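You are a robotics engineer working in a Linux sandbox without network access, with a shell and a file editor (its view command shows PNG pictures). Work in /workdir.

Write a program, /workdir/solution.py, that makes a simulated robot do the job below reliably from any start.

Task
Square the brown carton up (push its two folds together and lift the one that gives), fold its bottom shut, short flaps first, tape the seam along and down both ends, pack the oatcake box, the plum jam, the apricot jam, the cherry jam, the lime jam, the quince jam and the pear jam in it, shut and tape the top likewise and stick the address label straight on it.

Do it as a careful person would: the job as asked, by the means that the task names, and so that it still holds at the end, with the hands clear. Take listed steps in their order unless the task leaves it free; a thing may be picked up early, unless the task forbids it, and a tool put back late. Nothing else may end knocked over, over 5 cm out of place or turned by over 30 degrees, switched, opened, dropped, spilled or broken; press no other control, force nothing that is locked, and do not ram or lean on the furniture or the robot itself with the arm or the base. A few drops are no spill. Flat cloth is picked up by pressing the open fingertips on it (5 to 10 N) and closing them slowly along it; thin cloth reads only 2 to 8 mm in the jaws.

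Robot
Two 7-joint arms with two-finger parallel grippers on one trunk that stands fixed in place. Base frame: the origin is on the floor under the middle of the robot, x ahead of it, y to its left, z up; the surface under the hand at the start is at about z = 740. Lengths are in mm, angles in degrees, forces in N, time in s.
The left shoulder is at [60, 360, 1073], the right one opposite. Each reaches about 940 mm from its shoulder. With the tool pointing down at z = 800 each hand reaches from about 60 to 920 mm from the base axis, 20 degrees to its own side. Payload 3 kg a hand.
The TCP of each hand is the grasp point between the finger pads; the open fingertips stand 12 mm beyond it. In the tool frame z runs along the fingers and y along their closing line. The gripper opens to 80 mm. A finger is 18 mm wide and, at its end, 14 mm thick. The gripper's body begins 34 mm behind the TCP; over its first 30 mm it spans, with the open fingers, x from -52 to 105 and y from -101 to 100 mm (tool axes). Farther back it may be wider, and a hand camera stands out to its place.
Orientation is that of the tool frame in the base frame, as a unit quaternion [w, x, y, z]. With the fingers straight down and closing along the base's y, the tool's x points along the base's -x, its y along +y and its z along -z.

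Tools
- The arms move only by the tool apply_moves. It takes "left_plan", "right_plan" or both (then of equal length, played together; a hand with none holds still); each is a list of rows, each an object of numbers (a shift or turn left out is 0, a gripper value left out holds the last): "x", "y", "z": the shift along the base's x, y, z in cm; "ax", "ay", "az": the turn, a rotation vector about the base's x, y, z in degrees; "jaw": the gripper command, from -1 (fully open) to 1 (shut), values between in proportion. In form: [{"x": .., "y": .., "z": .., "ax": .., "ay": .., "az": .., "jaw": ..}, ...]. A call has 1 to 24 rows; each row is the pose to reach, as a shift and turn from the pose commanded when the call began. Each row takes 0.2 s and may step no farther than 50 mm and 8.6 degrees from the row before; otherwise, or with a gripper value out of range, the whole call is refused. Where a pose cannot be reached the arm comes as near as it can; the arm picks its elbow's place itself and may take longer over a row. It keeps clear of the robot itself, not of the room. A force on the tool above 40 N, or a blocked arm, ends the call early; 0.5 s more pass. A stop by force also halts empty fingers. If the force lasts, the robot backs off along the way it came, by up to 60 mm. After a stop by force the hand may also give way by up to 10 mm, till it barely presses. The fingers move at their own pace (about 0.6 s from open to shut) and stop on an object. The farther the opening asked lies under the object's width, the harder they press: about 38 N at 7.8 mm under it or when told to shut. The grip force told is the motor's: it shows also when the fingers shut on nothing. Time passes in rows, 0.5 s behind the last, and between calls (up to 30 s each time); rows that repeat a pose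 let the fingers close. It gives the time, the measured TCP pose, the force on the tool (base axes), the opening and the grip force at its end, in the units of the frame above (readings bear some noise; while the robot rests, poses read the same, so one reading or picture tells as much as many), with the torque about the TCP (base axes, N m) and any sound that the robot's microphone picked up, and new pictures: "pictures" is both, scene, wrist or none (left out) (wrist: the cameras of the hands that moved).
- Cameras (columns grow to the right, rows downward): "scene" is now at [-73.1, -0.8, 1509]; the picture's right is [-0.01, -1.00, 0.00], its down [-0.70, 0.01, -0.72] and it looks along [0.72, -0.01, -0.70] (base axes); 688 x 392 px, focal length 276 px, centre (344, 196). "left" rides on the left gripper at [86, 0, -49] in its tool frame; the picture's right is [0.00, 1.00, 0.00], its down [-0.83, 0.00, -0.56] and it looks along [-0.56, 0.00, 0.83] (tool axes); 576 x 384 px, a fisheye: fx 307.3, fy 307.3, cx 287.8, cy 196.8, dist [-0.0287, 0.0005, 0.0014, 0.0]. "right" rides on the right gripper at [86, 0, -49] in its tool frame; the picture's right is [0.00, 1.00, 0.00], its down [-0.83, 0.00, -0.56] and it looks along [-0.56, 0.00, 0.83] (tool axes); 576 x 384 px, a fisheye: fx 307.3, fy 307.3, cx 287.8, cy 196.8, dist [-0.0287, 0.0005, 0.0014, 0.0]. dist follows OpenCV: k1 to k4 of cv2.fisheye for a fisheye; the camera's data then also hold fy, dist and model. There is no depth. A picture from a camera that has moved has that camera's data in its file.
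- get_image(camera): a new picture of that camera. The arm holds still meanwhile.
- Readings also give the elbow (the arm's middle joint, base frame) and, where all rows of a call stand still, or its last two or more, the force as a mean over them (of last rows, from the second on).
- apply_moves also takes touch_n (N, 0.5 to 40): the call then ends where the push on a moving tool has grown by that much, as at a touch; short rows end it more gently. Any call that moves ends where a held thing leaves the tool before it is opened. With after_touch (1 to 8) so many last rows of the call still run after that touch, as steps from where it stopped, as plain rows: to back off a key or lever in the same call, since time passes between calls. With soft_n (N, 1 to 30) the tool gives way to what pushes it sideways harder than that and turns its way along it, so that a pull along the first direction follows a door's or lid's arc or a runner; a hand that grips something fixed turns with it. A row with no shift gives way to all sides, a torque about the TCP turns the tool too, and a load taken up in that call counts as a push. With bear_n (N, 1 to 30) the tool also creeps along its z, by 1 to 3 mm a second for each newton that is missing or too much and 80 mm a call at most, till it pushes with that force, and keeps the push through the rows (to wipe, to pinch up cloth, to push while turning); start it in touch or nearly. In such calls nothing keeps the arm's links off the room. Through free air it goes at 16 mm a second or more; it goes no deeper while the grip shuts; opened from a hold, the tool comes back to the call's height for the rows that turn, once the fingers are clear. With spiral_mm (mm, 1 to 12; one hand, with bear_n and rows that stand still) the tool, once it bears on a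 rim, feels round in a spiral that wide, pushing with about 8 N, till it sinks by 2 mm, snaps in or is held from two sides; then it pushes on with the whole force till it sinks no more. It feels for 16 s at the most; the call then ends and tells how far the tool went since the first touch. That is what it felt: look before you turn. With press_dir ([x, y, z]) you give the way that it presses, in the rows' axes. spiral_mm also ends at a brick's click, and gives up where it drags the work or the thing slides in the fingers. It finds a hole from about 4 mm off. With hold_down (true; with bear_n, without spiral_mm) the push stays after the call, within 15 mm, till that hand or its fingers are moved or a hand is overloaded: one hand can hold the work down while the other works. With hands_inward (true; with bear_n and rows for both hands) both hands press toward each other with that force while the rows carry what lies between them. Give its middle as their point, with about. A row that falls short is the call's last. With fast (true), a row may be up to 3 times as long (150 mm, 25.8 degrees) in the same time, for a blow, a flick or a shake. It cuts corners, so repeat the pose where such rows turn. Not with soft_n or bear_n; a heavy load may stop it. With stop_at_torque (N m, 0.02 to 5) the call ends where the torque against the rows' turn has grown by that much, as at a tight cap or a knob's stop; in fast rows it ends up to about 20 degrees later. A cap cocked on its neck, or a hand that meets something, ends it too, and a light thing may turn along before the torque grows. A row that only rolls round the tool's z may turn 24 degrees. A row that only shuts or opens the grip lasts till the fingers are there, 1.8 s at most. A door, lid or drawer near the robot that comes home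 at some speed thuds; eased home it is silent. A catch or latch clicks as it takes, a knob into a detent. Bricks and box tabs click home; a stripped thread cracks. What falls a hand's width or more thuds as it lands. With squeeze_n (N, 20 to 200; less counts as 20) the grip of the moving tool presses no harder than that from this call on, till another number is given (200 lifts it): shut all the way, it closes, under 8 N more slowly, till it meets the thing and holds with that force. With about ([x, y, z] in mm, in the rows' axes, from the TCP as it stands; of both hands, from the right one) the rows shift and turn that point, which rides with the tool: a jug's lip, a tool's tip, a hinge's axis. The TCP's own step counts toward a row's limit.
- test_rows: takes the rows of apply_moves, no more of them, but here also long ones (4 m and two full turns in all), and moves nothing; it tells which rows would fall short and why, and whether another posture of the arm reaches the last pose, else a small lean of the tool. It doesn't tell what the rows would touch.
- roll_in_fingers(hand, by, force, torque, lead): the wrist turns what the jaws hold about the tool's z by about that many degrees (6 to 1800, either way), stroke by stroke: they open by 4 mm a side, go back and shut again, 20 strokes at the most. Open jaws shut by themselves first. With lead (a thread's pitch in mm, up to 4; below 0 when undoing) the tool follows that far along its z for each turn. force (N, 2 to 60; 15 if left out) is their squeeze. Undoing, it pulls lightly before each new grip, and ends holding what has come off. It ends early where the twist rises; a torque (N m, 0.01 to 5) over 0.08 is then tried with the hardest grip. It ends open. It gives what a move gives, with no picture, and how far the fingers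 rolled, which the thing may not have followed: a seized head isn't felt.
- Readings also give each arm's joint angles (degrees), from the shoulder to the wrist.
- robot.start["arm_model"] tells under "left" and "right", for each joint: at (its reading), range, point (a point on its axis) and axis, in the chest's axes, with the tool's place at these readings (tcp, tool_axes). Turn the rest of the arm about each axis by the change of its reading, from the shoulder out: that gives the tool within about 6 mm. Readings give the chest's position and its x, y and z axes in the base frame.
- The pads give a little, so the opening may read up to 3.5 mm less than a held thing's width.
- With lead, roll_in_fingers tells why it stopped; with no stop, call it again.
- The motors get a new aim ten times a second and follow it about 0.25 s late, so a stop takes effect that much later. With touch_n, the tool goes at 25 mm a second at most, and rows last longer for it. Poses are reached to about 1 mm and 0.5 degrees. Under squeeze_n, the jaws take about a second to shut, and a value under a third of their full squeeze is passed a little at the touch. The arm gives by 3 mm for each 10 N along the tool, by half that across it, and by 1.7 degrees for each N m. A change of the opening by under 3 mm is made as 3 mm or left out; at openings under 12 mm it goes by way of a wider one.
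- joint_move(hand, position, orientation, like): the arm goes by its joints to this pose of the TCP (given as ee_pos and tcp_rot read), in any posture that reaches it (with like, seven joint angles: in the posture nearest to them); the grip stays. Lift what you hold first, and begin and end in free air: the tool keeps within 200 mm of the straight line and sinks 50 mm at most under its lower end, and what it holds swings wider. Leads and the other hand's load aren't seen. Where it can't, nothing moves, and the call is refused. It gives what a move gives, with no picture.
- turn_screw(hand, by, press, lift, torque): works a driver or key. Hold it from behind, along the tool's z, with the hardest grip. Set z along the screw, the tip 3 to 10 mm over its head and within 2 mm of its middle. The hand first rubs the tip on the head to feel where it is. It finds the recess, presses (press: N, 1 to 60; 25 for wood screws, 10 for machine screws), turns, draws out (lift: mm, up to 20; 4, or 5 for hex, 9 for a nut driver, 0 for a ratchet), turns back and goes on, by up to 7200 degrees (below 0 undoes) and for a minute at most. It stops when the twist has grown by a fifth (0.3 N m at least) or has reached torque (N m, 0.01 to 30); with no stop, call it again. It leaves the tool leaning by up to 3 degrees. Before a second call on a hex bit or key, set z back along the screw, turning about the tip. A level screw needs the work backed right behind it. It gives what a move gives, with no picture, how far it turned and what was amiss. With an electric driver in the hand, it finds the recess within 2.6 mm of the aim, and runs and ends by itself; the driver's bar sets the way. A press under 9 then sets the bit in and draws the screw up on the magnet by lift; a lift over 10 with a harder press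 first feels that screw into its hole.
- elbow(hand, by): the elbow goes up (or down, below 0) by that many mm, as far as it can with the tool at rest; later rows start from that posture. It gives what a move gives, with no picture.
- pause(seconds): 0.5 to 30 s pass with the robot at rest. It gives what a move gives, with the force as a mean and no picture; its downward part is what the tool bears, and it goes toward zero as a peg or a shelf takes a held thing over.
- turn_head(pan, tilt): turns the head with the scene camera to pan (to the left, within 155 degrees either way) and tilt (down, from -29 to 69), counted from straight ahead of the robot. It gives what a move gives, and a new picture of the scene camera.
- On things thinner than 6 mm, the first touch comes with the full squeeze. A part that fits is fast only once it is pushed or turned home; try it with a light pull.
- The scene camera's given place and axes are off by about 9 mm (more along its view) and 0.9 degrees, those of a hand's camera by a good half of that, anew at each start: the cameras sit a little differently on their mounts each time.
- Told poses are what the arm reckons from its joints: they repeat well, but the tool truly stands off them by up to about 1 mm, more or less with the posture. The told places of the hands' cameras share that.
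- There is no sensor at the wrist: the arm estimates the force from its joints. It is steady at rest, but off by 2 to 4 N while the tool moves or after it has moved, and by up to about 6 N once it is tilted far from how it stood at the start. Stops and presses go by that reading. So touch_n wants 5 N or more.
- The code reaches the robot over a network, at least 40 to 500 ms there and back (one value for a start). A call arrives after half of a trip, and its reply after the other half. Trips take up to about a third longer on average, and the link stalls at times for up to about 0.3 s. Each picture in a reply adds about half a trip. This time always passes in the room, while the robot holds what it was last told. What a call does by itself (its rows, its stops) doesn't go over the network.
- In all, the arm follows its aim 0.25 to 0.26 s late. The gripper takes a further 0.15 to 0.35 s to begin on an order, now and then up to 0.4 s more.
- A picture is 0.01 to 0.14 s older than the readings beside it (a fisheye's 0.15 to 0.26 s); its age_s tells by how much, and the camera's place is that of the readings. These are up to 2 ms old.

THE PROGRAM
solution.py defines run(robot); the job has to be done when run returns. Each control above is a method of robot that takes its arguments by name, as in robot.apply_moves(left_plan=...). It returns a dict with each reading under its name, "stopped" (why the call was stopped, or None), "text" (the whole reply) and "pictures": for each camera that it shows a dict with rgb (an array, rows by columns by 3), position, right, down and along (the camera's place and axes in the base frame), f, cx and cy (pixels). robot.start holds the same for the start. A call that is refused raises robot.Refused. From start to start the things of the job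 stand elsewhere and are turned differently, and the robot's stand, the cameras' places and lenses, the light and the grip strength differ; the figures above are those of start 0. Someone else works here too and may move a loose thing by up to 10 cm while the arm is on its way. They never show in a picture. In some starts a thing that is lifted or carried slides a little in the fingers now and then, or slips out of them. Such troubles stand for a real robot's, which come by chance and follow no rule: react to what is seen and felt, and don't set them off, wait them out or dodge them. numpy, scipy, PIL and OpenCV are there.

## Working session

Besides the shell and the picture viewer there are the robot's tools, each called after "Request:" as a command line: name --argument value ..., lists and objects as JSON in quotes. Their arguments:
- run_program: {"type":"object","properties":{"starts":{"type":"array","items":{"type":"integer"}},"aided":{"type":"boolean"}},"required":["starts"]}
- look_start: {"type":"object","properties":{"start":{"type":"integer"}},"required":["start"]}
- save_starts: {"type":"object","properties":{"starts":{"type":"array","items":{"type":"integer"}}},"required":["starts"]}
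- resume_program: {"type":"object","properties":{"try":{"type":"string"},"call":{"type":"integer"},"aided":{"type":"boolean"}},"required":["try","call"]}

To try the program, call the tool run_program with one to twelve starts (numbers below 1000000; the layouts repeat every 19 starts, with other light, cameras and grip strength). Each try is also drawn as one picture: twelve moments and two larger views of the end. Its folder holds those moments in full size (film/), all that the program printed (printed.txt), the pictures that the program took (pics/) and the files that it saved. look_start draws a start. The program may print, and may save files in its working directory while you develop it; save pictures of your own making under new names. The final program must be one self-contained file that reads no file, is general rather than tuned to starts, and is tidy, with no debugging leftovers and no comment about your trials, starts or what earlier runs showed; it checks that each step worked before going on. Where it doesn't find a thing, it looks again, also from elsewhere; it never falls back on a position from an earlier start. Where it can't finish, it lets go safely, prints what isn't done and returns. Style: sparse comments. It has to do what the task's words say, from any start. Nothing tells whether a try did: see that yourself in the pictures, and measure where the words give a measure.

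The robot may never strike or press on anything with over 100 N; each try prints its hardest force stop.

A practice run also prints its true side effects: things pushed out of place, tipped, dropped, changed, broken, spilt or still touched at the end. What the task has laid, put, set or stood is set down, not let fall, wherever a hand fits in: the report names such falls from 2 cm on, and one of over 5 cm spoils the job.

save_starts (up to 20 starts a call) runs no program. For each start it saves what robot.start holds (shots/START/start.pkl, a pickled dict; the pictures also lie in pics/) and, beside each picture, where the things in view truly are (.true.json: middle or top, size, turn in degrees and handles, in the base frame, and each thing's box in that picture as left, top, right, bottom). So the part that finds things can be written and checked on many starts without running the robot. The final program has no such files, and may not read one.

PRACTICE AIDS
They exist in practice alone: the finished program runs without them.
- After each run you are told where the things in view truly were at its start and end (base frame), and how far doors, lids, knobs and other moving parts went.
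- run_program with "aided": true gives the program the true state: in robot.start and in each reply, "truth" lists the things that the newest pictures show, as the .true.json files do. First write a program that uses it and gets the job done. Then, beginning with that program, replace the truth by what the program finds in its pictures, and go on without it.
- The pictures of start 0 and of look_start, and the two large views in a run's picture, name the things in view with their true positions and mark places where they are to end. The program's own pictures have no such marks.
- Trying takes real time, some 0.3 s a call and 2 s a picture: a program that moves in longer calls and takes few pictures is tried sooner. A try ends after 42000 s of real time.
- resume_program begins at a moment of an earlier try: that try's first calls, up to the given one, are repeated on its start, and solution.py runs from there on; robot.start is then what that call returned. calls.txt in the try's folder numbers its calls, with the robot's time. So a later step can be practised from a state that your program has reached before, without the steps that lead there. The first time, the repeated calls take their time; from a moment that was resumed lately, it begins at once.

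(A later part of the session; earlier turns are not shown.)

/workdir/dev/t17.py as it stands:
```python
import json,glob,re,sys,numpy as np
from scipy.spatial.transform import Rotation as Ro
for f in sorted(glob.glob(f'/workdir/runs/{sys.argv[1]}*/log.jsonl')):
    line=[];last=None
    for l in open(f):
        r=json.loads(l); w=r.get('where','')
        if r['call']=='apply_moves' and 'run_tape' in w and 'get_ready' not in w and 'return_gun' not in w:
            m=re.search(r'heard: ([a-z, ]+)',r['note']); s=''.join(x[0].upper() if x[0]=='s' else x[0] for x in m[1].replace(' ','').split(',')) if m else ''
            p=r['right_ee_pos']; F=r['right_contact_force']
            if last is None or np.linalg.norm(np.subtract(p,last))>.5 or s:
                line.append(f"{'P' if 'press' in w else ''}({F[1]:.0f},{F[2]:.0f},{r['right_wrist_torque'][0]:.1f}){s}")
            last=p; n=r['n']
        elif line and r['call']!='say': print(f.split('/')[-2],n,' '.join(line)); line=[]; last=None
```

Request:
run_program --starts '[1,2,4,7,8,10,14,15]' --aided true

```text
start 1: the program ran to its end; ended at 82 s after 64 calls; force stops 0; side effects: none; picture: runs/075_start1/film.png
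truly, at the start (base frame, mm): oatcake box middle [757.0, 382.0, 770.0], turned -108.0 degrees; brown carton inside top [661.0, 50.0, 828.0], turned -90.0 degrees; plum jam middle [760.0, 281.0, 772.0], turned -65.0 degrees; apricot jam middle [591.0, 350.0, 772.0], turned -82.0 degrees; cherry jam middle [689.0, 275.0, 772.0], turned 2.0 degrees; lime jam middle [620.0, -370.0, 772.0], turned -77.0 degrees; quince jam middle [569.0, -447.0, 772.0], turned 28.0 degrees; pear jam middle [690.0, -287.0, 772.0], turned -75.0 degrees; address label middle [845.0, 295.0, 815.0], turned -90.0 degrees; brown carton back bottom flap middle [611.0, -119.0, 752.0], turned to 0.0 degrees (shut 90.0, open 0.0); brown carton left bottom flap middle [616.0, 86.0, 749.0], turned to 0.0 degrees (shut 90.0, open 0.0); brown carton right bottom flap middle [615.0, -155.0, 745.0], turned to -0.0 degrees (shut 90.0, open 0.0); brown carton front bottom flap middle [612.0, 50.0, 742.0], turned to 0.0 degrees (shut 90.0, open 0.0); brown carton back wall middle [705.0, -120.0, 752.0], turned to 178.0 degrees (shut 90.0, open 0.0); brown carton left wall middle [706.0, 85.0, 749.0], turned to 2.0 degrees (shut 90.0, open 0.0); brown carton back top flap middle [799.0, -120.0, 752.0], turned to 0.0 degrees (shut 90.0, open 0.0)
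truly, at the end (base frame, mm): brown carton middle [706.0, 50.0, 742.0], turned -90.0 degrees; oatcake box middle [757.0, 382.0, 770.0], turned -108.0 degrees; brown carton inside top [661.0, 50.0, 828.0], turned -90.0 degrees; plum jam middle [760.0, 281.0, 772.0], turned -65.0 degrees; apricot jam middle [591.0, 350.0, 772.0], turned -82.0 degrees; cherry jam middle [689.0, 275.0, 772.0], turned 2.0 degrees; lime jam middle [620.0, -370.0, 772.0], turned -77.0 degrees; quince jam middle [569.0, -447.0, 772.0], turned 28.0 degrees; pear jam middle [690.0, -287.0, 772.0], turned -75.0 degrees; address label middle [845.0, 295.0, 815.0], turned -90.0 degrees; label feeder middle [871.0, 295.0, 777.0], turned -90.0 degrees; brown carton left top flap middle [796.0, 85.0, 749.0], turned to 0.0 degrees (shut 90.0, open 0.0); brown carton left wall middle [706.0, 85.0, 749.0], turned to 2.0 degrees (shut 90.0, open 0.0); brown carton front top flap middle [799.0, 50.0, 742.0], turned to 0.0 degrees (shut 90.0, open 0.0); blue tape gun middle [834.0, -371.0, 769.0], turned 10.0 degrees; brown carton left bottom flap middle [616.0, 86.0, 749.0], turned to 0.0 degrees (shut 90.0, open 0.0)
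truly, parts that move: brown carton back bottom flap turns from 90 (shut) to 0 (open) degrees: 0 at the start, 0 to 0 on the way, 0 at the end; brown carton left bottom flap turns from 90 (shut) to 0 (open) degrees: 0 at the start, 0 to 0 on the way, 0 at the end; brown carton right bottom flap turns from 90 (shut) to 0 (open) degrees: -0 at the start, -0 to -0 on the way, -0 at the end; brown carton front bottom flap turns from 90 (shut) to 0 (open) degrees: 0 at the start, 0 to 0 on the way, 0 at the end; brown carton back wall turns from 90 (shut) to 0 (open) degrees: 178 at the start, 178 to 178 on the way, 178 at the end; brown carton left wall turns from 90 (shut) to 0 (open) degrees: 2 at the start, 2 to 2 on the way, 2 at the end; brown carton back top flap turns from 90 (shut) to 0 (open) degrees: 0 at the start, 0 to 0 on the way, 0 at the end; brown carton right wall turns from 90 (shut) to 0 (open) degrees: 2 at the start, 2 to 2 on the way, 2 at the end
FAIL 1 making room 62 make_room:1382><genexpr>:1382>stand_aside:1372>handle:1297>errand:1367>pick:1262 Trouble('the plum jam cannot be picked up')

start 2: the program ran to its end; ended at 1244 s after 546 calls; force stops 0; side effects: none; picture: runs/075_start2/film.png
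truly, at the start (base frame, mm): oatcake box middle [702.0, 441.0, 770.0], turned 43.0 degrees; brown carton inside top [675.0, 70.0, 828.0], turned -90.0 degrees; plum jam middle [598.0, 283.0, 772.0], turned 46.0 degrees; apricot jam middle [742.0, 327.0, 772.0], turned -59.0 degrees; cherry jam middle [753.0, 247.0, 772.0], turned 27.0 degrees; lime jam middle [595.0, -256.0, 772.0], turned 14.0 degrees; quince jam middle [587.0, -429.0, 772.0], turned 86.0 degrees; pear jam middle [690.0, -287.0, 772.0], turned -75.0 degrees; address label middle [845.0, 295.0, 815.0], turned -90.0 degrees; brown carton back bottom flap middle [626.0, -100.0, 752.0], turned to 0.0 degrees (shut 90.0, open 0.0); brown carton back wall middle [720.0, -100.0, 752.0], turned to 178.0 degrees (shut 90.0, open 0.0); brown carton back top flap middle [814.0, -100.0, 752.0], turned to 0.0 degrees (shut 90.0, open 0.0); brown carton front bottom flap middle [626.0, 70.0, 742.0], turned to 0.0 degrees (shut 90.0, open 0.0); brown carton left bottom flap middle [630.0, 105.0, 749.0], turned to 0.0 degrees (shut 90.0, open 0.0); brown carton left wall middle [720.0, 105.0, 749.0], turned to 2.0 degrees (shut 90.0, open 0.0); brown carton front top flap middle [814.0, 70.0, 742.0], turned to 0.0 degrees (shut 90.0, open 0.0)
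truly, at the end (base frame, mm): brown carton middle [705.0, -32.0, 792.0], turned -98.0 degrees; address label middle [667.0, -24.0, 845.0], turned 172.0 degrees; brown carton right top flap middle [608.0, -97.0, 839.0], turned to 89.8 degrees (shut 90.0, open 0.0); brown carton right wall middle [601.0, -140.0, 792.0], turned to 89.9 degrees (shut 90.0, open 0.0); brown carton left top flap middle [630.0, 58.0, 839.0], turned to 89.8 degrees (shut 90.0, open 0.0); brown carton left wall middle [636.0, 101.0, 792.0], turned to 89.9 degrees (shut 90.0, open 0.0); brown carton back top flap middle [576.0, -13.0, 843.0], turned to 90.1 degrees (shut 90.0, open 0.0); brown carton front top flap middle [662.0, -26.0, 843.0], turned to 90.1 degrees (shut 90.0, open 0.0); brown carton back wall middle [533.0, -7.0, 792.0], turned to 90.1 degrees (shut 90.0, open 0.0); label feeder middle [871.0, 295.0, 777.0], turned -90.0 degrees; blue tape gun middle [838.0, -374.0, 769.0], turned 10.0 degrees
truly, parts that move: brown carton back bottom flap turns from 90 (shut) to 0 (open) degrees: 0 at the start, 0 to 90.3 on the way, 90 at the end; brown carton back wall turns from 90 (shut) to 0 (open) degrees: 178 at the start, 45 to 178 on the way, 90.1 at the end; brown carton back top flap turns from 90 (shut) to 0 (open) degrees: 0 at the start, -39.7 to 90.2 on the way, 90.1 at the end; brown carton front bottom flap turns from 90 (shut) to 0 (open) degrees: 0 at the start, 0 to 90.2 on the way, 90 at the end; brown carton left bottom flap turns from 90 (shut) to 0 (open) degrees: 0 at the start, 0 to 101.8 on the way, 89.7 at the end; brown carton left wall turns from 90 (shut) to 0 (open) degrees: 2 at the start, 2 to 135 on the way, 89.9 at the end; brown carton front top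 flap turns from 90 (shut) to 0 (open) degrees: 0 at the start, -41.9 to 90.2 on the way, 90.1 at the end; brown carton left top flap turns from 90 (shut) to 0 (open) degrees: 0 at the start, -112 to 101.7 on the way, 89.8 at the end
done 546 1695

start 4: the program ran to its end; ended at 1035 s after 465 calls; force stops 0; side effects: parcel label is still touched; picture: runs/075_start4/film.png
truly, at the start (base frame, mm): oatcake box middle [757.0, 282.0, 770.0], turned -168.0 degrees; brown carton inside top [675.0, 120.0, 828.0], turned -90.0 degrees; plum jam middle [640.0, 406.0, 772.0], turned 178.0 degrees; apricot jam middle [551.0, 382.0, 772.0], turned 174.0 degrees; cherry jam middle [608.0, 544.0, 772.0], turned 68.0 degrees; lime jam middle [584.0, -193.0, 772.0], turned 36.0 degrees; quince jam middle [609.0, -327.0, 772.0], turned -90.0 degrees; pear jam middle [786.0, -193.0, 772.0], turned -55.0 degrees; address label middle [825.0, 400.0, 815.0], turned -84.0 degrees; brown carton back bottom flap middle [626.0, -50.0, 752.0], turned to 0.0 degrees (shut 90.0, open 0.0); brown carton back wall middle [720.0, -50.0, 752.0], turned to 178.0 degrees (shut 90.0, open 0.0); brown carton left bottom flap middle [630.0, 155.0, 749.0], turned to 0.0 degrees (shut 90.0, open 0.0); brown carton front bottom flap middle [626.0, 120.0, 742.0], turned to 0.0 degrees (shut 90.0, open 0.0); brown carton back top flap middle [814.0, -50.0, 752.0], turned to 0.0 degrees (shut 90.0, open 0.0)
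truly, at the end (base frame, mm): brown carton middle [709.0, -44.0, 792.0], turned -100.0 degrees; address label middle [771.0, 394.0, 929.0], turned -84.0 degrees; label feeder middle [851.0, 402.0, 777.0], turned -84.0 degrees; brown carton right top flap middle [610.0, -107.0, 839.0], turned to 89.8 degrees (shut 90.0, open 0.0); brown carton right wall middle [602.0, -150.0, 792.0], turned to 89.9 degrees (shut 90.0, open 0.0); brown carton back top flap middle [580.0, -22.0, 843.0], turned to 90.0 degrees (shut 90.0, open 0.0); brown carton front top flap middle [666.0, -37.0, 843.0], turned to 90.0 degrees (shut 90.0, open 0.0); brown carton back wall middle [537.0, -15.0, 792.0], turned to 90.1 degrees (shut 90.0, open 0.0); brown carton left wall middle [644.0, 90.0, 792.0], turned to 89.9 degrees (shut 90.0, open 0.0); blue tape gun middle [847.0, -350.0, 769.0], turned 15.0 degrees
truly, parts that move: brown carton back bottom flap turns from 90 (shut) to 0 (open) degrees: 0 at the start, 0 to 90.3 on the way, 90 at the end; brown carton back wall turns from 90 (shut) to 0 (open) degrees: 178 at the start, 45 to 178 on the way, 90.1 at the end; brown carton left bottom flap turns from 90 (shut) to 0 (open) degrees: 0 at the start, 0 to 101.9 on the way, 89.7 at the end; brown carton front bottom flap turns from 90 (shut) to 0 (open) degrees: 0 at the start, 0 to 90.3 on the way, 90 at the end; brown carton back top flap turns from 90 (shut) to 0 (open) degrees: 0 at the start, -40.3 to 90.1 on the way, 90 at the end; brown carton left wall turns from 90 (shut) to 0 (open) degrees: 2 at the start, 2 to 135 on the way, 89.9 at the end; brown carton left top flap turns from 90 (shut) to 0 (open) degrees: 0 at the start, -112.9 to 101.7 on the way, 89.8 at the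 end; brown carton front top flap turns from 90 (shut) to 0 (open) degrees: 0 at the start, -41.8 to 90 on the way, 90 at the end
FAIL 11 sticking the label on 458 stick_label:1662>begin:1456>travel:743>take_posture:758 Trouble('the arm cannot take the posture it needs')

start 7: the program ran to its end; ended at 1086 s after 462 calls; force stops 0; side effects: parcel gun is still touched; picture: runs/075_start7/film.png
truly, at the start (base frame, mm): oatcake box middle [751.0, 294.0, 770.0], turned 87.0 degrees; brown carton inside top [661.0, 62.0, 828.0], turned -92.0 degrees; plum jam middle [617.0, 341.0, 772.0], turned 11.0 degrees; apricot jam middle [612.0, 468.0, 772.0], turned 172.0 degrees; cherry jam middle [640.0, 241.0, 772.0], turned 33.0 degrees; lime jam middle [604.0, -287.0, 772.0], turned -53.0 degrees; quince jam middle [634.0, -403.0, 772.0], turned 3.0 degrees; pear jam middle [792.0, -257.0, 772.0], turned -75.0 degrees; address label middle [892.0, 294.0, 815.0], turned -61.0 degrees; brown carton back bottom flap middle [607.0, -106.0, 752.0], turned to 0.0 degrees (shut 90.0, open 0.0); brown carton left bottom flap middle [617.0, 99.0, 749.0], turned to 0.0 degrees (shut 90.0, open 0.0); brown carton front bottom flap middle [612.0, 64.0, 742.0], turned to 0.0 degrees (shut 90.0, open 0.0); brown carton back wall middle [701.0, -109.0, 752.0], turned to 178.0 degrees (shut 90.0, open 0.0); brown carton left wall middle [707.0, 96.0, 749.0], turned to 2.0 degrees (shut 90.0, open 0.0); brown carton back top flap middle [794.0, -112.0, 752.0], turned to 0.0 degrees (shut 90.0, open 0.0); brown carton left top flap middle [797.0, 93.0, 749.0], turned to 0.0 degrees (shut 90.0, open 0.0)
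truly, at the end (base frame, mm): brown carton middle [704.0, -42.0, 792.0], turned -100.0 degrees; address label middle [892.0, 294.0, 815.0], turned -61.0 degrees; blue tape gun middle [659.0, 206.0, 920.0], turned -100.0 degrees; brown carton left wall middle [640.0, 93.0, 792.0], turned to 89.9 degrees (shut 90.0, open 0.0); brown carton left top flap middle [633.0, 50.0, 839.0], turned to 89.7 degrees (shut 90.0, open 0.0); brown carton back top flap middle [576.0, -19.0, 843.0], turned to 90.0 degrees (shut 90.0, open 0.0); brown carton front top flap middle [662.0, -35.0, 843.0], turned to 89.9 degrees (shut 90.0, open 0.0); label feeder middle [914.0, 307.0, 777.0], turned -61.0 degrees; brown carton back wall middle [533.0, -12.0, 792.0], turned to 90.1 degrees (shut 90.0, open 0.0)
truly, parts that move: brown carton back bottom flap turns from 90 (shut) to 0 (open) degrees: 0 at the start, 0 to 90.1 on the way, 90 at the end; brown carton left bottom flap turns from 90 (shut) to 0 (open) degrees: 0 at the start, 0 to 101.2 on the way, 89.7 at the end; brown carton front bottom flap turns from 90 (shut) to 0 (open) degrees: 0 at the start, 0 to 90.3 on the way, 90 at the end; brown carton back wall turns from 90 (shut) to 0 (open) degrees: 178 at the start, 45 to 178 on the way, 90.1 at the end; brown carton left wall turns from 90 (shut) to 0 (open) degrees: 2 at the start, 2 to 135 on the way, 89.9 at the end; brown carton back top flap turns from 90 (shut) to 0 (open) degrees: 0 at the start, -39.5 to 90 on the way, 90 at the end; brown carton left top flap turns from 90 (shut) to 0 (open) degrees: 0 at the start, -111.3 to 101.3 on the way, 89.7 at the end; brown carton right bottom flap turns from 90 (shut) to 0 (open) degrees: -0 at the start, -0 to 101.5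 on the way, 89.7 at the end
FAIL 10 taping the top 460 <lambda>:1696>tape:1557>run_tape:1592>play:237>send:252>check_stop:259 Stopped('stopped in row 19 (left hand): the arm was blocked (forearm on something outside)')

start 8: the program ran to its end; ended at 1085 s after 511 calls; force stops 0; side effects: none; picture: runs/075_start8/film.png
truly, at the start (base frame, mm): brown carton middle [720.0, 170.0, 742.0], turned -90.0 degrees; oatcake box middle [715.0, 450.0, 770.0], turned -6.0 degrees; brown carton inside top [675.0, 170.0, 828.0], turned -90.0 degrees; plum jam middle [703.0, 516.0, 772.0], turned -88.0 degrees; apricot jam middle [584.0, 451.0, 772.0], turned 2.0 degrees; cherry jam middle [720.0, 356.0, 772.0], turned -169.0 degrees; lime jam middle [598.0, -366.0, 772.0], turned -56.0 degrees; quince jam middle [588.0, -277.0, 772.0], turned -42.0 degrees; pear jam middle [690.0, -187.0, 772.0], turned -75.0 degrees; address label middle [845.0, 395.0, 815.0], turned -90.0 degrees; brown carton left bottom flap middle [630.0, 205.0, 749.0], turned to 0.0 degrees (shut 90.0, open 0.0); brown carton front bottom flap middle [626.0, 170.0, 742.0], turned to 0.0 degrees (shut 90.0, open 0.0); brown carton left wall middle [720.0, 205.0, 749.0], turned to 2.0 degrees (shut 90.0, open 0.0); brown carton back bottom flap middle [626.0, 0.0, 752.0], turned to 0.0 degrees (shut 90.0, open 0.0); brown carton left top flap middle [810.0, 205.0, 749.0], turned to 0.0 degrees (shut 90.0, open 0.0); label feeder middle [871.0, 395.0, 777.0], turned -90.0 degrees
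truly, at the end (base frame, mm): brown carton middle [708.0, -46.0, 792.0], turned -100.0 degrees; cherry jam middle [634.0, 34.0, 779.0], turned -160.0 degrees; pear jam middle [611.0, -97.0, 779.0], turned -63.0 degrees; address label middle [845.0, 395.0, 815.0], turned -90.0 degrees; brown carton right top flap middle [608.0, -108.0, 841.0], turned to 87.5 degrees (shut 90.0, open 0.0); brown carton left top flap middle [637.0, 47.0, 841.0], turned to 87.5 degrees (shut 90.0, open 0.0); brown carton right wall middle [600.0, -150.0, 792.0], turned to 89.9 degrees (shut 90.0, open 0.0); brown carton left wall middle [644.0, 89.0, 792.0], turned to 89.9 degrees (shut 90.0, open 0.0); brown carton back top flap middle [570.0, -21.0, 870.0], turned to 52.1 degrees (shut 90.0, open 0.0); brown carton front top flap middle [674.0, -40.0, 870.0], turned to 52.1 degrees (shut 90.0, open 0.0); brown carton back wall middle [537.0, -15.0, 792.0], turned to 90.1 degrees (shut 90.0, open 0.0); label feeder middle [871.0, 395.0, 777.0], turned -90.0 degrees; blue tape gun middle [839.0, -269.0, 769.0], turned 10.0 degrees
truly, parts that move: brown carton left bottom flap turns from 90 (shut) to 0 (open) degrees: 0 at the start, 0 to 101.9 on the way, 89.7 at the end; brown carton front bottom flap turns from 90 (shut) to 0 (open) degrees: 0 at the start, 0 to 90.1 on the way, 90 at the end; brown carton left wall turns from 90 (shut) to 0 (open) degrees: 2 at the start, 2 to 134.7 on the way, 89.9 at the end; brown carton back bottom flap turns from 90 (shut) to 0 (open) degrees: 0 at the start, 0 to 90.1 on the way, 90 at the end; brown carton left top flap turns from 90 (shut) to 0 (open) degrees: 0 at the start, -112.3 to 101.7 on the way, 87.5 at the end; brown carton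 back wall turns from 90 (shut) to 0 (open) degrees: 178 at the start, 45.3 to 178 on the way, 90.1 at the end; brown carton right bottom flap turns from 90 (shut) to 0 (open) degrees: -0 at the start, -0 to 101 on the way, 89.7 at the end; brown carton right wall turns from 90 (shut) to 0 (open) degrees: 2 at the start, 2 to 134.7 on the way, 89.9 at the end
FAIL 10 taping the top 509 <lambda>:1696>tape:1561 Trouble('the tape does not hold the seam')

start 10: the program ran to its end; ended at 1217 s after 567 calls; force stops 2, the hardest at 44 N; side effects: none; picture: runs/075_start10/film.png
truly, at the start (base frame, mm): brown carton middle [720.0, 70.0, 742.0], turned -90.0 degrees; oatcake box middle [591.0, 286.0, 770.0], turned -71.0 degrees; brown carton inside top [675.0, 70.0, 828.0], turned -90.0 degrees; plum jam middle [817.0, 415.0, 772.0], turned -59.0 degrees; apricot jam middle [722.0, 248.0, 772.0], turned -165.0 degrees; cherry jam middle [639.0, 424.0, 772.0], turned -73.0 degrees; lime jam middle [567.0, -307.0, 772.0], turned -147.0 degrees; quince jam middle [597.0, -423.0, 772.0], turned -159.0 degrees; pear jam middle [690.0, -287.0, 772.0], turned -75.0 degrees; address label middle [845.0, 295.0, 815.0], turned -90.0 degrees; brown carton back bottom flap middle [626.0, -100.0, 752.0], turned to 0.0 degrees (shut 90.0, open 0.0); brown carton left bottom flap middle [630.0, 105.0, 749.0], turned to 0.0 degrees (shut 90.0, open 0.0); label feeder middle [871.0, 295.0, 777.0], turned -90.0 degrees; brown carton left wall middle [720.0, 105.0, 749.0], turned to 2.0 degrees (shut 90.0, open 0.0); brown carton back wall middle [720.0, -100.0, 752.0], turned to 178.0 degrees (shut 90.0, open 0.0); brown carton front bottom flap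 middle [626.0, 70.0, 742.0], turned to 0.0 degrees (shut 90.0, open 0.0)
truly, at the end (base frame, mm): brown carton middle [703.0, -38.0, 792.0], turned -100.0 degrees; address label middle [660.0, -37.0, 845.0], turned 170.0 degrees; brown carton right top flap middle [604.0, -101.0, 839.0], turned to 89.9 degrees (shut 90.0, open 0.0); brown carton right wall middle [597.0, -144.0, 792.0], turned to 89.3 degrees (shut 90.0, open 0.0); brown carton left top flap middle [632.0, 54.0, 839.0], turned to 89.9 degrees (shut 90.0, open 0.0); brown carton left wall middle [638.0, 96.0, 792.0], turned to 89.3 degrees (shut 90.0, open 0.0); brown carton back top flap middle [575.0, -17.0, 843.0], turned to 90.2 degrees (shut 90.0, open 0.0); brown carton front top flap middle [661.0, -30.0, 843.0], turned to 90.2 degrees (shut 90.0, open 0.0); brown carton back wall middle [532.0, -10.0, 792.0], turned to 90.7 degrees (shut 90.0, open 0.0); label feeder middle [871.0, 295.0, 777.0], turned -90.0 degrees; blue tape gun middle [839.0, -367.0, 769.0], turned 10.0 degrees
truly, parts that move: brown carton back bottom flap turns from 90 (shut) to 0 (open) degrees: 0 at the start, 0 to 90.3 on the way, 90 at the end; brown carton left bottom flap turns from 90 (shut) to 0 (open) degrees: 0 at the start, 0 to 101.7 on the way, 89.7 at the end; brown carton left wall turns from 90 (shut) to 0 (open) degrees: 2 at the start, 2 to 135 on the way, 89.3 at the end; brown carton back wall turns from 90 (shut) to 0 (open) degrees: 178 at the start, 45 to 178 on the way, 90.7 at the end; brown carton front bottom flap turns from 90 (shut) to 0 (open) degrees: 0 at the start, 0 to 90.3 on the way, 90 at the end; brown carton back top flap turns from 90 (shut) to 0 (open) degrees: 0 at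 the start, -39.6 to 90.3 on the way, 90.2 at the end; brown carton right bottom flap turns from 90 (shut) to 0 (open) degrees: -0 at the start, -0 to 101.2 on the way, 89.8 at the end; brown carton right wall turns from 90 (shut) to 0 (open) degrees: 2 at the start, 2 to 135 on the way, 89.3 at the end
done 567 1686

start 14: the program ran to its end; ended at 663 s after 284 calls; force stops 3, the hardest at 94 N; side effects: none; picture: runs/075_start14/film.png
truly, at the start (base frame, mm): oatcake box middle [723.0, 428.0, 770.0], turned -12.0 degrees; brown carton inside top [643.0, 123.0, 828.0], turned -92.0 degrees; plum jam middle [598.0, 420.0, 772.0], turned 108.0 degrees; apricot jam middle [602.0, 526.0, 772.0], turned -135.0 degrees; cherry jam middle [663.0, 308.0, 772.0], turned -134.0 degrees; lime jam middle [613.0, -225.0, 772.0], turned 7.0 degrees; quince jam middle [582.0, -362.0, 772.0], turned -105.0 degrees; pear jam middle [702.0, -201.0, 772.0], turned -88.0 degrees; address label middle [865.0, 324.0, 815.0], turned -95.0 degrees; brown carton back wall middle [680.0, -49.0, 752.0], turned to 178.0 degrees (shut 90.0, open 0.0); brown carton back bottom flap middle [587.0, -45.0, 752.0], turned to 0.0 degrees (shut 90.0, open 0.0); brown carton back top flap middle [774.0, -53.0, 752.0], turned to 0.0 degrees (shut 90.0, open 0.0); brown carton left bottom flap middle [599.0, 160.0, 749.0], turned to 0.0 degrees (shut 90.0, open 0.0); brown carton front bottom flap middle [594.0, 125.0, 742.0], turned to 0.0 degrees (shut 90.0, open 0.0); blue tape gun middle [856.0, -295.0, 769.0], turned 4.0 degrees; brown carton front top flap middle [782.0, 117.0, 742.0], turned to 0.0 degrees (shut 90.0, open 0.0)
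truly, at the end (base frame, mm): brown carton middle [536.0, -10.0, 876.0], turned -101.0 degrees; oatcake box middle [723.0, 428.0, 770.0], turned -12.0 degrees; brown carton inside top [621.0, -27.0, 921.0], turned -101.0 degrees; plum jam middle [598.0, 420.0, 772.0], turned 108.0 degrees; apricot jam middle [602.0, 526.0, 772.0], turned -135.0 degrees; cherry jam middle [804.0, 504.0, 772.0], turned -134.0 degrees; lime jam middle [734.0, -421.0, 772.0], turned 6.0 degrees; quince jam middle [650.0, -421.0, 772.0], turned -105.0 degrees; pear jam middle [578.0, -410.0, 772.0], turned -88.0 degrees; address label middle [865.0, 324.0, 815.0], turned -95.0 degrees; brown carton right bottom flap middle [606.0, -107.0, 924.0], turned to 88.6 degrees (shut 90.0, open 0.0); brown carton right wall middle [597.0, -149.0, 876.0], turned to 88.4 degrees (shut 90.0, open 0.0); brown carton left wall middle [645.0, 90.0, 876.0], turned to 88.4 degrees (shut 90.0, open 0.0); brown carton left bottom flap middle [636.0, 48.0, 924.0], turned to 88.6 degrees (shut 90.0, open 0.0); brown carton back bottom flap middle [672.0, -42.0, 953.0], turned to 52.8 degrees (shut 90.0, open 0.0); brown carton front bottom flap middle [570.0, -16.0, 953.0], turned to 52.8 degrees (shut 90.0, open 0.0)
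truly, parts that move: brown carton back wall turns from 90 (shut) to 0 (open) degrees: 178 at the start, 45 to 178 on the way, 91.6 at the end; brown carton back bottom flap turns from 90 (shut) to 0 (open) degrees: 0 at the start, 0 to 90.3 on the way, 52.8 at the end; brown carton back top flap turns from 90 (shut) to 0 (open) degrees: 0 at the start, -0.2 to 0 on the way, -0.1 at the end; brown carton left bottom flap turns from 90 (shut) to 0 (open) degrees: 0 at the start, 0 to 101.5 on the way, 88.6 at the end; brown carton front bottom flap turns from 90 (shut) to 0 (open) degrees: 0 at the start, 0 to 90.3 on the way, 52.8 at the end; brown carton front top flap turns from 90 (shut) to 0 (open) degrees: 0 at the start, 0 to 0 on the way, 0 at the end; brown carton left wall turns from 90 (shut) to 0 (open) degrees: 2 at the start, 2 to 135 on the way, 88.4 at the end; brown carton right bottom flap turns from 90 (shut) to 0 (open) degrees: -0 at the start, -0 to 101.2 on the way, 88.6 at the end
FAIL 5 taping the bottom 282 <lambda>:1691>tape:1561 Trouble('the tape does not hold the seam')

start 15: the program ran to its end; ended at 525 s after 208 calls; force stops 0; side effects: parcel gun is still touched; picture: runs/075_start15/film.png
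truly, at the start (base frame, mm): brown carton middle [695.0, 106.0, 742.0], turned -78.0 degrees; oatcake box middle [783.0, 423.0, 770.0], turned 158.0 degrees; brown carton inside top [652.0, 97.0, 828.0], turned -78.0 degrees; plum jam middle [661.0, 293.0, 772.0], turned 42.0 degrees; apricot jam middle [664.0, 400.0, 772.0], turned 167.0 degrees; cherry jam middle [781.0, 303.0, 772.0], turned -119.0 degrees; lime jam middle [650.0, -226.0, 772.0], turned 106.0 degrees; quince jam middle [674.0, -336.0, 772.0], turned 67.0 degrees; pear jam middle [736.0, -227.0, 772.0], turned -77.0 degrees; address label middle [941.0, 284.0, 815.0], turned -77.0 degrees; brown carton back bottom flap middle [638.0, -80.0, 752.0], turned to 0.0 degrees (shut 90.0, open 0.0); brown carton back wall middle [730.0, -60.0, 752.0], turned to 178.0 degrees (shut 90.0, open 0.0); brown carton back top flap middle [822.0, -41.0, 752.0], turned to 0.0 degrees (shut 90.0, open 0.0); brown carton front bottom flap middle [603.0, 87.0, 742.0], turned to 0.0 degrees (shut 90.0, open 0.0); brown carton left bottom flap middle [600.0, 122.0, 749.0], turned to 0.0 degrees (shut 90.0, open 0.0); brown carton left wall middle [688.0, 140.0, 749.0], turned to 2.0 degrees (shut 90.0, open 0.0)
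truly, at the end (base frame, mm): brown carton middle [588.0, -44.0, 876.0], turned -100.0 degrees; oatcake box middle [783.0, 423.0, 770.0], turned 158.0 degrees; plum jam middle [687.0, 516.0, 772.0], turned 42.0 degrees; apricot jam middle [664.0, 400.0, 772.0], turned 167.0 degrees; cherry jam middle [736.0, 322.0, 772.0], turned -119.0 degrees; lime jam middle [652.0, -457.0, 772.0], turned 75.0 degrees; quince jam middle [758.0, -481.0, 772.0], turned -113.0 degrees; pear jam middle [662.0, -517.0, 772.0], turned -77.0 degrees; address label middle [941.0, 284.0, 815.0], turned -77.0 degrees; blue tape gun middle [802.0, -297.0, 842.0], turned 0.0 degrees; brown carton right wall middle [651.0, -180.0, 876.0], turned to 89.9 degrees (shut 90.0, open 0.0); brown carton right top flap middle [651.0, -180.0, 787.0], turned to -0.0 degrees (shut 90.0, open 0.0); brown carton right bottom flap middle [659.0, -137.0, 926.0], turned to 86.8 degrees (shut 90.0, open 0.0); brown carton back wall middle [758.0, -75.0, 876.0], turned to 90.1 degrees (shut 90.0, open 0.0); brown carton back top flap middle [758.0, -75.0, 783.0], turned to 0.6 degrees (shut 90.0, open 0.0); brown carton back bottom flap middle [729.0, -70.0, 958.0], turned to 44.1 degrees (shut 90.0, open 0.0)
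truly, parts that move: brown carton back bottom flap turns from 90 (shut) to 0 (open) degrees: 0 at the start, 0 to 89 on the way, 44.1 at the end; brown carton back wall turns from 90 (shut) to 0 (open) degrees: 178 at the start, 45 to 178 on the way, 90.1 at the end; brown carton back top flap turns from 90 (shut) to 0 (open) degrees: 0 at the start, 0 to 0.6 on the way, 0.6 at the end; brown carton front bottom flap turns from 90 (shut) to 0 (open) degrees: 0 at the start, 0 to 89 on the way, 44.1 at the end; brown carton left bottom flap turns from 90 (shut) to 0 (open) degrees: 0 at the start, 0 to 101.4 on the way, 86.8 at the end; brown carton left wall turns from 90 (shut) to 0 (open) degrees: 2 at the start, 2 to 135 on the way, 89.9 at the end; brown carton left top flap turns from 90 (shut) to 0 (open) degrees: 0 at the start, 0 to 0 on the way, -0 at the end; brown carton front top flap turns from 90 (shut) to 0 (open) degrees: 0 at the start, 0 to 0 on the way, 0 at the end
FAIL 5 taping the bottom 206 <lambda>:1691>tape:1557>run_tape:1577>handle:1297>get_ready:1568>begin:1456>travel:739>require:30 Trouble('no safe way for the arm')
```

```bash
cd /workdir/dev; python3 lg.py 075_start1 'efind|EFIND|THINGS' | cut -c1-200 | head -20; python3 lg.py 075_start1 26 36 | cut -c1-200; echo; python3 t17.py 075 | cut -c1-330
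```

```text
== 075_start1
20 THINGS [('oatca', 757, 382, 73), ('label', 846, 295, 0), ('tape ', 797, -394, 10), ('flat ', 709, -36, 1), ('quinc', 571, -446, 0), ('lime ', 621, -369, 0), ('apric', 591, 350, 0), ('cherr', 690, 2
23 refind plum jam True moved 0.9 err [-0.5  0.1  0. ]
30 refind plum jam True moved 0.5 err [-0.8 -0.3  0. ]
37 refind plum jam True moved 0.3 err [-0.5 -0.3  0. ]
44 refind plum jam True moved 0.3 err [-0.4 -0.   0. ]
51 refind plum jam True moved 0.2 err [-0.6 -0.   0. ]
58 refind plum jam True moved 0.2 err [-0.6 -0.2  0. ]
== 075_start10
20 THINGS [('oatca', 590, 287, -71), ('label', 844, 295, 0), ('tape ', 793, -395, 10), ('flat ', 720, -16, 1), ('lime ', 565, -307, 0), ('quinc', 595, -423, 0), ('cherr', 639, 424, 0), ('plum ', 817, 
23 REFIND oatcake box False moved 0.0 err [ 15.  -93.5   3.1]
26 REFIND oatcake box True moved 94.2 err [-0.2 -0.5 -0.2]
29 refind oatcake box True moved 1.2 err [ 0.7  0.3 -0.4]
42 refind apricot jam True moved 1.1 err [-0.3 -0.1  0. ]
54 refind lime jam True moved 0.4 err [ 1. -1.  0.]
68 refind pear jam True moved 0.4 err [-0.5 -1.2  0. ]
85 REFIND plum jam False moved 0.0 err [ 0.1 -0.4  0. ]
199 refind tape gun True moved 1.0 err [-0.1  0.7 -0.1]
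243 refind tape gun True moved 1.8 err [-0.5  0.6 -0.1]
319 refind oatcake box True moved 1.3 err [-0.2 -0.3 -0.5]
== 075_start1
26 apply pick:1260>grip:267>play:237 l[760 282 827]F[0 2 2]w80 r[765 -321 1020]F[0 -1 1]w80 
27 apply pick:1261>shift:263>play:237 l[760 282 871]F[-1 1 0]w80 r[765 -320 1020]F[0 -1 1]w80 
28 apply pick:1241>travel:746>play:237 l[760 281 846]F[0 0 0]w80 r[765 -320 1020]F[0 -1 1]w80 
29 pause errand:1367>pick:1243>look:1137 l[760 282 846]F[1 0 0]w80 r[765 -320 1020]F[0 0 0]w80 
30 get_i errand:1367>pick:1243>look:1138  
30 refind plum jam True moved 0.5 err [-0.8 -0.3  0. ]
31 apply errand:1367>pick:1251>play:237 l[759 281 831]F[0 0 1]w80 r[765 -321 1020]F[0 -1 0]w80 
32 apply pick:1252>feel:273>play:237 l[759 281 827]F[0 1 3]w80 r[765 -321 1020]F[1 0 0]w80 row 3 (left hand): changed by as much as was asked
33 apply pick:1260>grip:267>play:237 l[759 281 827]F[0 1 2]w80 r[765 -321 1020]F[1 0 0]w80 
34 apply pick:1261>shift:263>play:237 l[759 282 872]F[0 1 1]w80 r[765 -320 1020]F[0 0 0]w80 
35 apply pick:1241>travel:746>play:237 l[759 282 846]F[0 1 1]w80 r[765 -320 1020]F[1 -1 0]w80 
36 pause errand:1367>pick:1243>look:1137 l[759 282 846]F[-1 1 1]w80 r[765 -321 1020]F[1 -1 0]w80 
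== 075_start10
26 get_i pick:1244>look_for:1194>look:1138  
26 REFIND oatcake box True moved 94.2 err [-0.2 -0.5 -0.2]
27 apply pick:1241>travel:746>play:237 l[676 327 842]F[-1 0 2]w80 r[765 -310 1020]F[1 0 -1]w80 
28 pause errand:1367>pick:1243>look:1137 l[676 327 842]F[-1 0 2]w80 r[765 -310 1020]F[1 0 -1]w80 
29 get_i errand:1367>pick:1243>look:1138  
29 refind oatcake box True moved 1.2 err [ 0.7  0.3 -0.4]
30 apply errand:1367>pick:1251>play:237 l[677 326 828]F[0 -2 2]w80 r[765 -310 1020]F[0 0 -1]w80 
31 apply pick:1252>feel:273>play:237 l[676 327 797]F[-1 -1 2]w80 r[765 -310 1020]F[0 0 0]w80 
32 apply pick:1252>grip:267>play:237 l[676 327 797]F[-1 -1 3]w39 r[765 -310 1020]F[0 0 0]w80 
33 apply pick:1258>shift:263>play:237 l[676 326 884]F[1 -1 -2]w39 r[765 -310 1020]F[-1 0 0]w80 
34 apply put:1267>travel:746>play:237 l[731 465 885]F[1 1 1]w39 r[765 -309 1020]F[-1 0 -1]w80 
35 apply put:1270>feel:273>play:237 l[732 464 797]F[0 -2 2]w39 r[765 -310 1020]F[-1 1 -1]w80 row 19 (left hand): changed by as much as was asked
36 apply put:1274>grip:267>play:237 l[732 464 797]F[0 -2 2]w53 r[765 -310 1020]F[-1 1 -1]w80 
== 075_start14
26 apply pick:1252>grip:267>play:237 l[664 308 801]F[0 -1 2]w49 r[726 -304 1020]F[0 0 0]w80 
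27 apply pick:1258>shift:263>play:237 l[663 308 889]F[0 1 -1]w49 r[726 -304 1020]F[0 0 0]w80 
28 apply put:1267>travel:746>play:237 l[805 504 889]F[0 0 -1]w49 r[726 -304 1020]F[0 0 0]w80 
29 apply put:1270>feel:273>play:237 l[805 504 801]F[1 0 0]w49 r[726 -304 1020]F[0 0 0]w80 row 19 (left hand): changed by as much as was asked
30 apply put:1274>grip:267>play:237 l[805 504 801]F[1 0 0]w63 r[726 -304 1020]F[0 0 0]w80 
31 apply put:1277>shift:263>play:237 l[805 503 830]F[0 -1 0]w63 r[726 -304 1020]F[0 0 0]w80 
32 apply put:1278>shift:263>play:237 l[805 503 894]F[0 0 1]w63 r[726 -304 1020]F[1 1 0]w80 
33 apply pick:1241>travel:746>play:237 l[805 503 894]F[0 0 2]w63 r[613 -225 845]F[-1 0 -1]w80 
34 pause errand:1367>pick:1243>look:1137 l[805 503 894]F[0 0 2]w63 r[613 -225 846]F[-1 0 -1]w80 
35 get_i errand:1367>pick:1243>look:1138  
35 refind lime jam True moved 0.5 err [-0.7 -0.1  0. ]
36 apply errand:1367>pick:1251>play:237 l[805 503 894]F[0 0 2]w63 r[613 -225 831]F[0 1 0]w80 
== 075_start15
26 apply pick:1252>grip:267>play:237 l[660 293 801]F[-2 1 4]w50 r[801 -299 1020]F[0 0 -1]w80 
27 apply pick:1258>shift:263>play:237 l[660 293 889]F[-3 0 -2]w50 r[801 -299 1020]F[0 0 -1]w80 
28 apply put:1267>travel:741>play:237 l[687 515 889]F[1 -2 -1]w50 r[801 -299 1020]F[0 0 -1]w80 
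29 joint travel:743>take_posture:755>reposture:291 l[687 515 889]F[0 1 -3]w50 r[801 -299 1020]F[0 0 0]w80 
30 apply put:1267>travel:746>play:237 l[687 515 889]F[-1 1 -3]w50 r[801 -299 1020]F[0 0 0]w80 
31 apply put:1270>feel:273>play:237 l[687 516 801]F[2 -1 1]w50 r[801 -299 1020]F[0 0 0]w80 row 19 (left hand): changed by as much as was asked
32 apply put:1274>grip:267>play:237 l[687 516 801]F[2 -1 2]w64 r[801 -299 1020]F[0 0 0]w80 
33 apply put:1277>shift:263>play:237 l[687 515 831]F[1 1 -4]w64 r[801 -299 1020]F[0 1 0]w80 
34 apply put:1278>shift:263>play:237 l[687 516 894]F[1 1 -2]w64 r[801 -299 1020]F[0 0 0]w80 
35 apply pick:1241>travel:741>play:237 l[780 303 846]F[-1 2 -1]w64 r[801 -299 1020]F[0 0 1]w80 
36 apply pick:1241>travel:746>play:237 l[781 303 846]F[0 1 -1]w80 r[801 -299 1020]F[0 0 1]w80 

075_start10 230 (2,-4,-0.2) (-4,-4,-0.9) (-0,-3,-0.2) (1,-4,-0.2) P(1,-1,-0.1) P(1,2,0.0) (0,3,0.1) (0,5,-0.5) (1,2,-0.6) (2,1,-0.7) (8,-3,0.6) (0,-4,0.3) (1,-5,0.1) (1,-4,0.0)
075_start10 272 (2,-3,-0.3) (-6,-4,-0.8) (-1,-4,-0.4)rr (0,3,0.1)r (0,2,0.2)rr (-0,9,-0.6)rr (0,4,-0.7)rr (1,-2,-0.2) (2,-2,-0.4) (6,-4,0.7)rr (2,-4,0.1) (1,-4,0.0)S
075_start10 515 (2,-4,-0.3) (-6,-4,-0.9)r (-1,-3,-0.2)Srr (2,-1,0.1) P(2,2,0.2)r (1,3,0.1)rrr (0,3,0.2) (1,10,-0.6)rr (1,4,-0.6)rr (1,-1,-0.3) (6,-4,0.7)rrSr (1,-4,0.2) (2,-4,0.1) (1,-4,-0.1)S
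075_start14 216 (1,-5,0.0) (-3,-5,-0.5) (1,-5,-0.0) (1,-4,0.1) P(2,-3,0.2) P(2,-1,0.3) P(1,3,0.4) (0,1,0.3) (2,3,-0.1) (1,1,-0.4) (3,-2,-0.3) (1,-3,0.1) (7,6,-1.1) (1,-5,0.3) (2,-6,0.3) (1,-5,0.2)
075_start14 272 (2,-5,0.0) (-3,-5,-0.4) (0,-6,-0.0) (1,-5,0.2) P(1,-5,0.2) P(1,-2,0.3) P(0,1,0.4) P(1,1,0.4) (0,2,0.4) (0,6,-0.4) (-0,4,-0.5) (2,-0,-0.5) (1,-2,-0.2) (7,-4,1.0) (0,-5,0.3) (2,-5,0.2)
075_start2 186 (-2,-4,-0.0) (-9,-3,-0.8) (-5,-2,-0.1)rrr (-3,-2,0.3) P(-4,4,0.5) (-4,6,0.5)rrr (-4,8,-0.2)rr (-2,5,-0.3)rr (-2,-0,-0.2) (-1,-0,-0.2) (4,-4,0.9)rr (-2,-3,0.3) (-3,-4,0.2)S
075_start2 494 (-3,-3,0.1) (-9,-2,-0.6)r (-2,-4,-0.1)Srr (-3,-3,0.0) P(-4,4,0.2)r (-3,4,0.4)rr (-3,4,0.5)r (-4,7,-0.2)rr (-4,4,-0.4)rr (-2,-1,-0.0) (2,-3,0.8)rSr (-2,-3,0.5)rS (-1,-2,0.2)
075_start4 200 (-1,-2,0.0) (-7,-1,-0.9) (-4,-1,-0.2)rr (-0,0,0.2) P(-1,4,0.3)r (-2,5,0.3)rrr (-2,9,-0.4)rr (-2,6,-0.5)rr (-3,1,-0.3) (3,-1,0.8)rr (-1,-2,0.3) (-0,-3,0.1)S
075_start4 436 (-1,-1,-0.1) (-7,-1,-0.8)r (-3,-1,-0.2)Srr (-0,-0,0.3) P(-1,4,0.4)r (-1,6,0.3)rrr (-2,9,-0.3)rr (-2,6,-0.5)rr (0,2,-0.2) (0,2,-0.1) (7,-2,1.1)rrSr (-1,-3,0.2)S (-2,-2,0.3) (-1,-2,0.1)
075_start7 175 (-2,-1,-0.2) (-9,-1,-0.9) (-6,-2,-0.6)rr (-3,6,0.3)r (-3,7,0.3)rr (-3,7,0.3)r (-4,12,-0.6)rr (-4,7,-0.7)rr (-4,4,-0.6) (-2,2,-0.5) (8,12,-1.8) (-3,-3,-0.1)S (-3,-1,0.2) (-1,-3,-0.1)
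075_start7 229 (-2,-2,-0.2) (-8,0,-1.1) (-4,-1,-0.3)rr (-3,2,0.0) P(-4,5,0.1)r (-4,6,0.2)rrr (-4,8,-0.4)rr (-3,5,-0.5)rr (-3,1,-0.5) (4,-2,0.8)rr (-2,-2,0.1)S (-3,-2,0.1) (-2,-2,0.1)
075_start7 460 (-2,-2,-0.1) (-8,-2,-1.1)r (-3,-1,-0.0)Srr (-4,4,0.2)r (-3,6,0.3)rrr (-3,10,-0.4)rr (-3,7,-0.6)rr (-3,3,-0.5) (4,-0,1.1)rrSr (-3,-2,0.2) (-2,-2,0.2)
075_start8 180 (-2,-3,0.2) (-6,-1,-0.3) (-3,-2,0.3)rr (-0,5,0.7)r (-4,4,0.6)rr (-2,5,0.9) (-2,8,0.1)rr (-2,4,0.1)rr (-0,0,0.2) (3,-2,1.2)rr (-2,-2,0.9) (0,-3,0.8) (-1,-2,0.6)S
075_start8 427 (-1,-3,0.2) (-9,-2,-0.3) (-2,-2,0.3) (-1,0,0.6) P(-2,3,0.7) (-3,9,1.0) (-2,4,0.5) (-1,2,0.1) (-3,2,0.1) (-3,1,0.3) (5,-0,1.2) (-2,-1,0.8) (-1,-2,0.8) (-1,-2,0.6)
075_start8 496 (-1,-3,0.5) (-8,-1,-0.2) (-4,-3,0.4) (-2,1,0.6) (-3,4,0.6) (-3,1,0.2) (-3,2,0.1) (-2,2,-0.0) (4,-0,1.0) (-1,-1,0.7) (-0,-2,0.7)
```

```bash
cd /workdir/dev; python3 lg.py 075_start14 | sed -n '2,$p' | awk '$1>=178 && $1<=222' | cut -c1-210 | grep -v -E 'pause|get_i' ; ls ../runs/075_start14/film
```

```text
183 CARTON bottom 2 guess (623.8, -27.6, -11.3) [87, 87, 44, 44] got (623.4, -29.5, -11.4) [84, 87, 44, 44] 0.8 true (624.5, -28.5, -11.1) [87, 87, 44, 44] [89.9]
183 STEP 5 taping the bottom wall 469
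186 refind tape gun True moved 1.4 err [-1.4  0.  -0.6]
00_0s.png
01_23s.png
02_59s.png
03_89s.png
04_119s.png
05_157s.png
06_213s.png
07_270s.png
08_334s.png
09_422s.png
10_551s.png
11_663s.png
```

```bash
cd /workdir/dev; cat lg.py; python3 lg.py 075_start14 184 222 | cut -c1-230 | grep -v -E 'pause|get_i'
```

```text
import sys,json,glob,numpy as np
np.set_printoptions(precision=0,suppress=True,linewidth=220)
# lg.py run [from to]  : says and notes; with a range all calls
runs=sorted(glob.glob('/workdir/runs/'+sys.argv[1]+'*')); rng=list(map(int,sys.argv[2:4])) if len(sys.argv)>3 else None
pat=sys.argv[2] if len(sys.argv)==3 else None
import re
I=lambda v:'['+' '.join('%d'%round(x) for x in v)+']'
for run in runs:
  if len(runs)>1: print('==',run.split('/')[-1])
  for l in open(run+'/log.jsonl'):
    r=json.loads(l); o=None
    if rng and not rng[0]<=r['n']<=rng[1]: continue
    note=re.sub(r'\(the readings.*?\)|; the commanded pose.*?(/|$)|stopped in ','',r.get('note','')).replace('the force on the tool ','')
    w='>'.join(r.get('where','').split('>')[-3:])
    if r['call']=='say': o=f"{r['n']} {r['text']}"
    elif rng:
        o=f"{r['n']} {r['call'][:5]} {w} "+('' if r['call']=='get_image' else ' '.join(f"{h[0]}{I(r[h+'_ee_pos'])}F{I(r[h+'_contact_force'])}w{r[h+'_gripper_width']:.0f}" for h in ('left','right')))+' '+note[:200]
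    elif note and not re.fullmatch(r'(heard: (rip|snap|, )+|row \d+ \(\w+ hand\): changed by as much as was asked| / )+',note): o=f"{r['n']} {w} {note[:220]}"
    if o and (not pat or re.search(pat,o)): print(o)
184 apply pick:1241>travel:746>play:237 l[673 218 1098]F[-1 0 0]w80 r[813 -316 813]F[0 1 -1]w56 
186 refind tape gun True moved 1.4 err [-1.4  0.  -0.6]
187 apply take_gun:1414>pick:1251>play:237 l[673 219 1099]F[-1 0 0]w80 r[813 -314 798]F[1 1 0]w56 
188 apply pick:1252>feel:273>play:237 l[673 219 1098]F[-1 0 0]w80 r[812 -314 768]F[0 1 1]w56 
189 apply pick:1252>grip:267>play:237 l[673 219 1098]F[-1 0 0]w80 r[812 -314 768]F[0 1 0]w22 
190 apply pick:1258>shift:263>play:237 l[674 219 1098]F[0 0 0]w80 r[812 -315 856]F[0 1 -5]w22 
191 apply begin:1456>travel:746>play:237 l[638 38 1051]F[0 -1 0]w80 r[812 -315 856]F[0 1 -4]w22 
192 apply handle:1297>get_ready:1569>play:237 l[638 38 999]F[-1 0 2]w80 r[812 -315 856]F[0 1 -4]w22 
193 apply handle:1297>get_ready:1570>play:237 l[638 38 945]F[1 0 10]w41 r[812 -315 856]F[0 1 -4]w22 
194 apply begin:1456>travel:741>play:237 l[638 38 945]F[1 0 9]w42 r[730 -352 1077]F[1 0 -4]w22 
195 apply begin:1456>travel:741>play:237 l[638 38 945]F[0 0 10]w42 r[573 -275 1163]F[0 0 -6]w22 
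196 joint travel:743>take_posture:755>reposture:291 l[638 38 945]F[0 0 10]w42 r[574 -276 1163]F[0 0 -6]w22 
197 apply begin:1456>travel:746>play:237 l[638 38 945]F[0 0 10]w42 r[573 -276 1164]F[0 1 -6]w22 
198 apply tape:1557>run_tape:1578>play:237 l[638 38 945]F[0 0 10]w42 r[564 -321 1004]F[0 1 -5]w22 
199 apply tape:1557>run_tape:1580>play:237 l[638 38 945]F[1 1 10]w42 r[571 -289 1004]F[-1 -3 -5]w22 
200 apply tape:1557>run_tape:1581>play:237 l[638 38 945]F[0 0 10]w42 r[577 -257 1088]F[0 1 -5]w22 
201 apply tape:1557>run_tape:1581>play:237 l[638 38 945]F[0 1 10]w42 r[590 -190 1118]F[2 1 -4]w22 
202 apply press:285>shift:263>play:237 l[638 38 945]F[0 1 10]w42 r[590 -190 1117]F[2 2 -3]w22 
203 apply press:285>shift:263>play:237 l[638 38 945]F[1 1 9]w42 r[590 -191 1116]F[1 2 -1]w22 
204 apply press:285>shift:263>play:237 l[638 38 944]F[1 0 9]w42 r[590 -190 1116]F[1 1 3]w22 
205 apply tape:1557>run_tape:1584>play:237 l[638 38 944]F[0 1 9]w39 r[607 -106 1116]F[0 0 1]w22 
206 apply tape:1557>run_tape:1585>play:237 l[637 38 953]F[0 1 2]w39 r[607 -106 1116]F[0 1 1]w22 
207 apply tape:1557>run_tape:1586>play:237 l[661 382 1229]F[0 -2 1]w80 r[608 -106 1116]F[0 2 2]w22 
208 apply tape:1557>run_tape:1587>play:237 l[661 382 1229]F[1 -2 0]w80 r[633 24 1123]F[1 2 3]w22 
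209 apply tape:1557>run_tape:1587>play:237 l[661 381 1229]F[1 -1 0]w80 r[659 153 1108]F[0 1 1]w22 
210 apply tape:1557>run_tape:1587>play:237 l[662 381 1229]F[1 -1 0]w80 r[676 234 1043]F[1 3 -2]w22 
211 apply tape:1557>run_tape:1588>play:237 l[614 -81 963]F[0 -1 3]w80 r[676 234 1043]F[1 2 -1]w22 
212 apply tape:1557>run_tape:1589>play:237 l[615 -79 944]F[1 -1 8]w79 r[676 234 1043]F[1 1 -3]w22 
213 apply tape:1557>run_tape:1590>play:237 l[614 -82 943]F[0 -7 8]w80 r[678 248 979]F[1 7 6]w29 
214 apply tape:1557>run_tape:1591>play:237 l[614 -82 944]F[-1 -5 9]w80 r[677 239 1022]F[1 1 -5]w28 
215 apply tape:1557>run_tape:1592>play:237 l[667 412 1249]F[1 0 -1]w80 r[678 240 1021]F[1 2 -6]w28 
216 apply run_tape:1593>handle:1297>play:237 l[668 411 1249]F[1 0 -1]w80 r[599 -146 1231]F[1 1 -5]w27 
217 apply put:1267>travel:746>play:237 l[667 411 1249]F[2 -1 0]w80 r[710 -233 1038]F[0 1 -4]w27 
218 apply put:1267>travel:746>play:237 l[668 411 1249]F[1 -1 0]w80 r[812 -314 858]F[0 1 -2]w27 
219 apply put:1270>feel:273>play:237 l[668 411 1249]F[2 -1 0]w80 r[812 -315 772]F[1 2 -2]w22 row 19 (right hand): changed by as much as was asked
220 apply put:1274>grip:267>play:237 l[668 411 1249]F[1 -1 0]w80 r[812 -315 772]F[2 2 0]w36 
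221 apply put:1277>shift:263>play:237 l[668 411 1249]F[1 -1 0]w80 r[812 -314 803]F[0 1 0]w36 
222 apply put:1278>shift:263>play:237 l[668 411 1249]F[2 -1 -1]w80 r[812 -315 864]F[0 1 0]w36 
```

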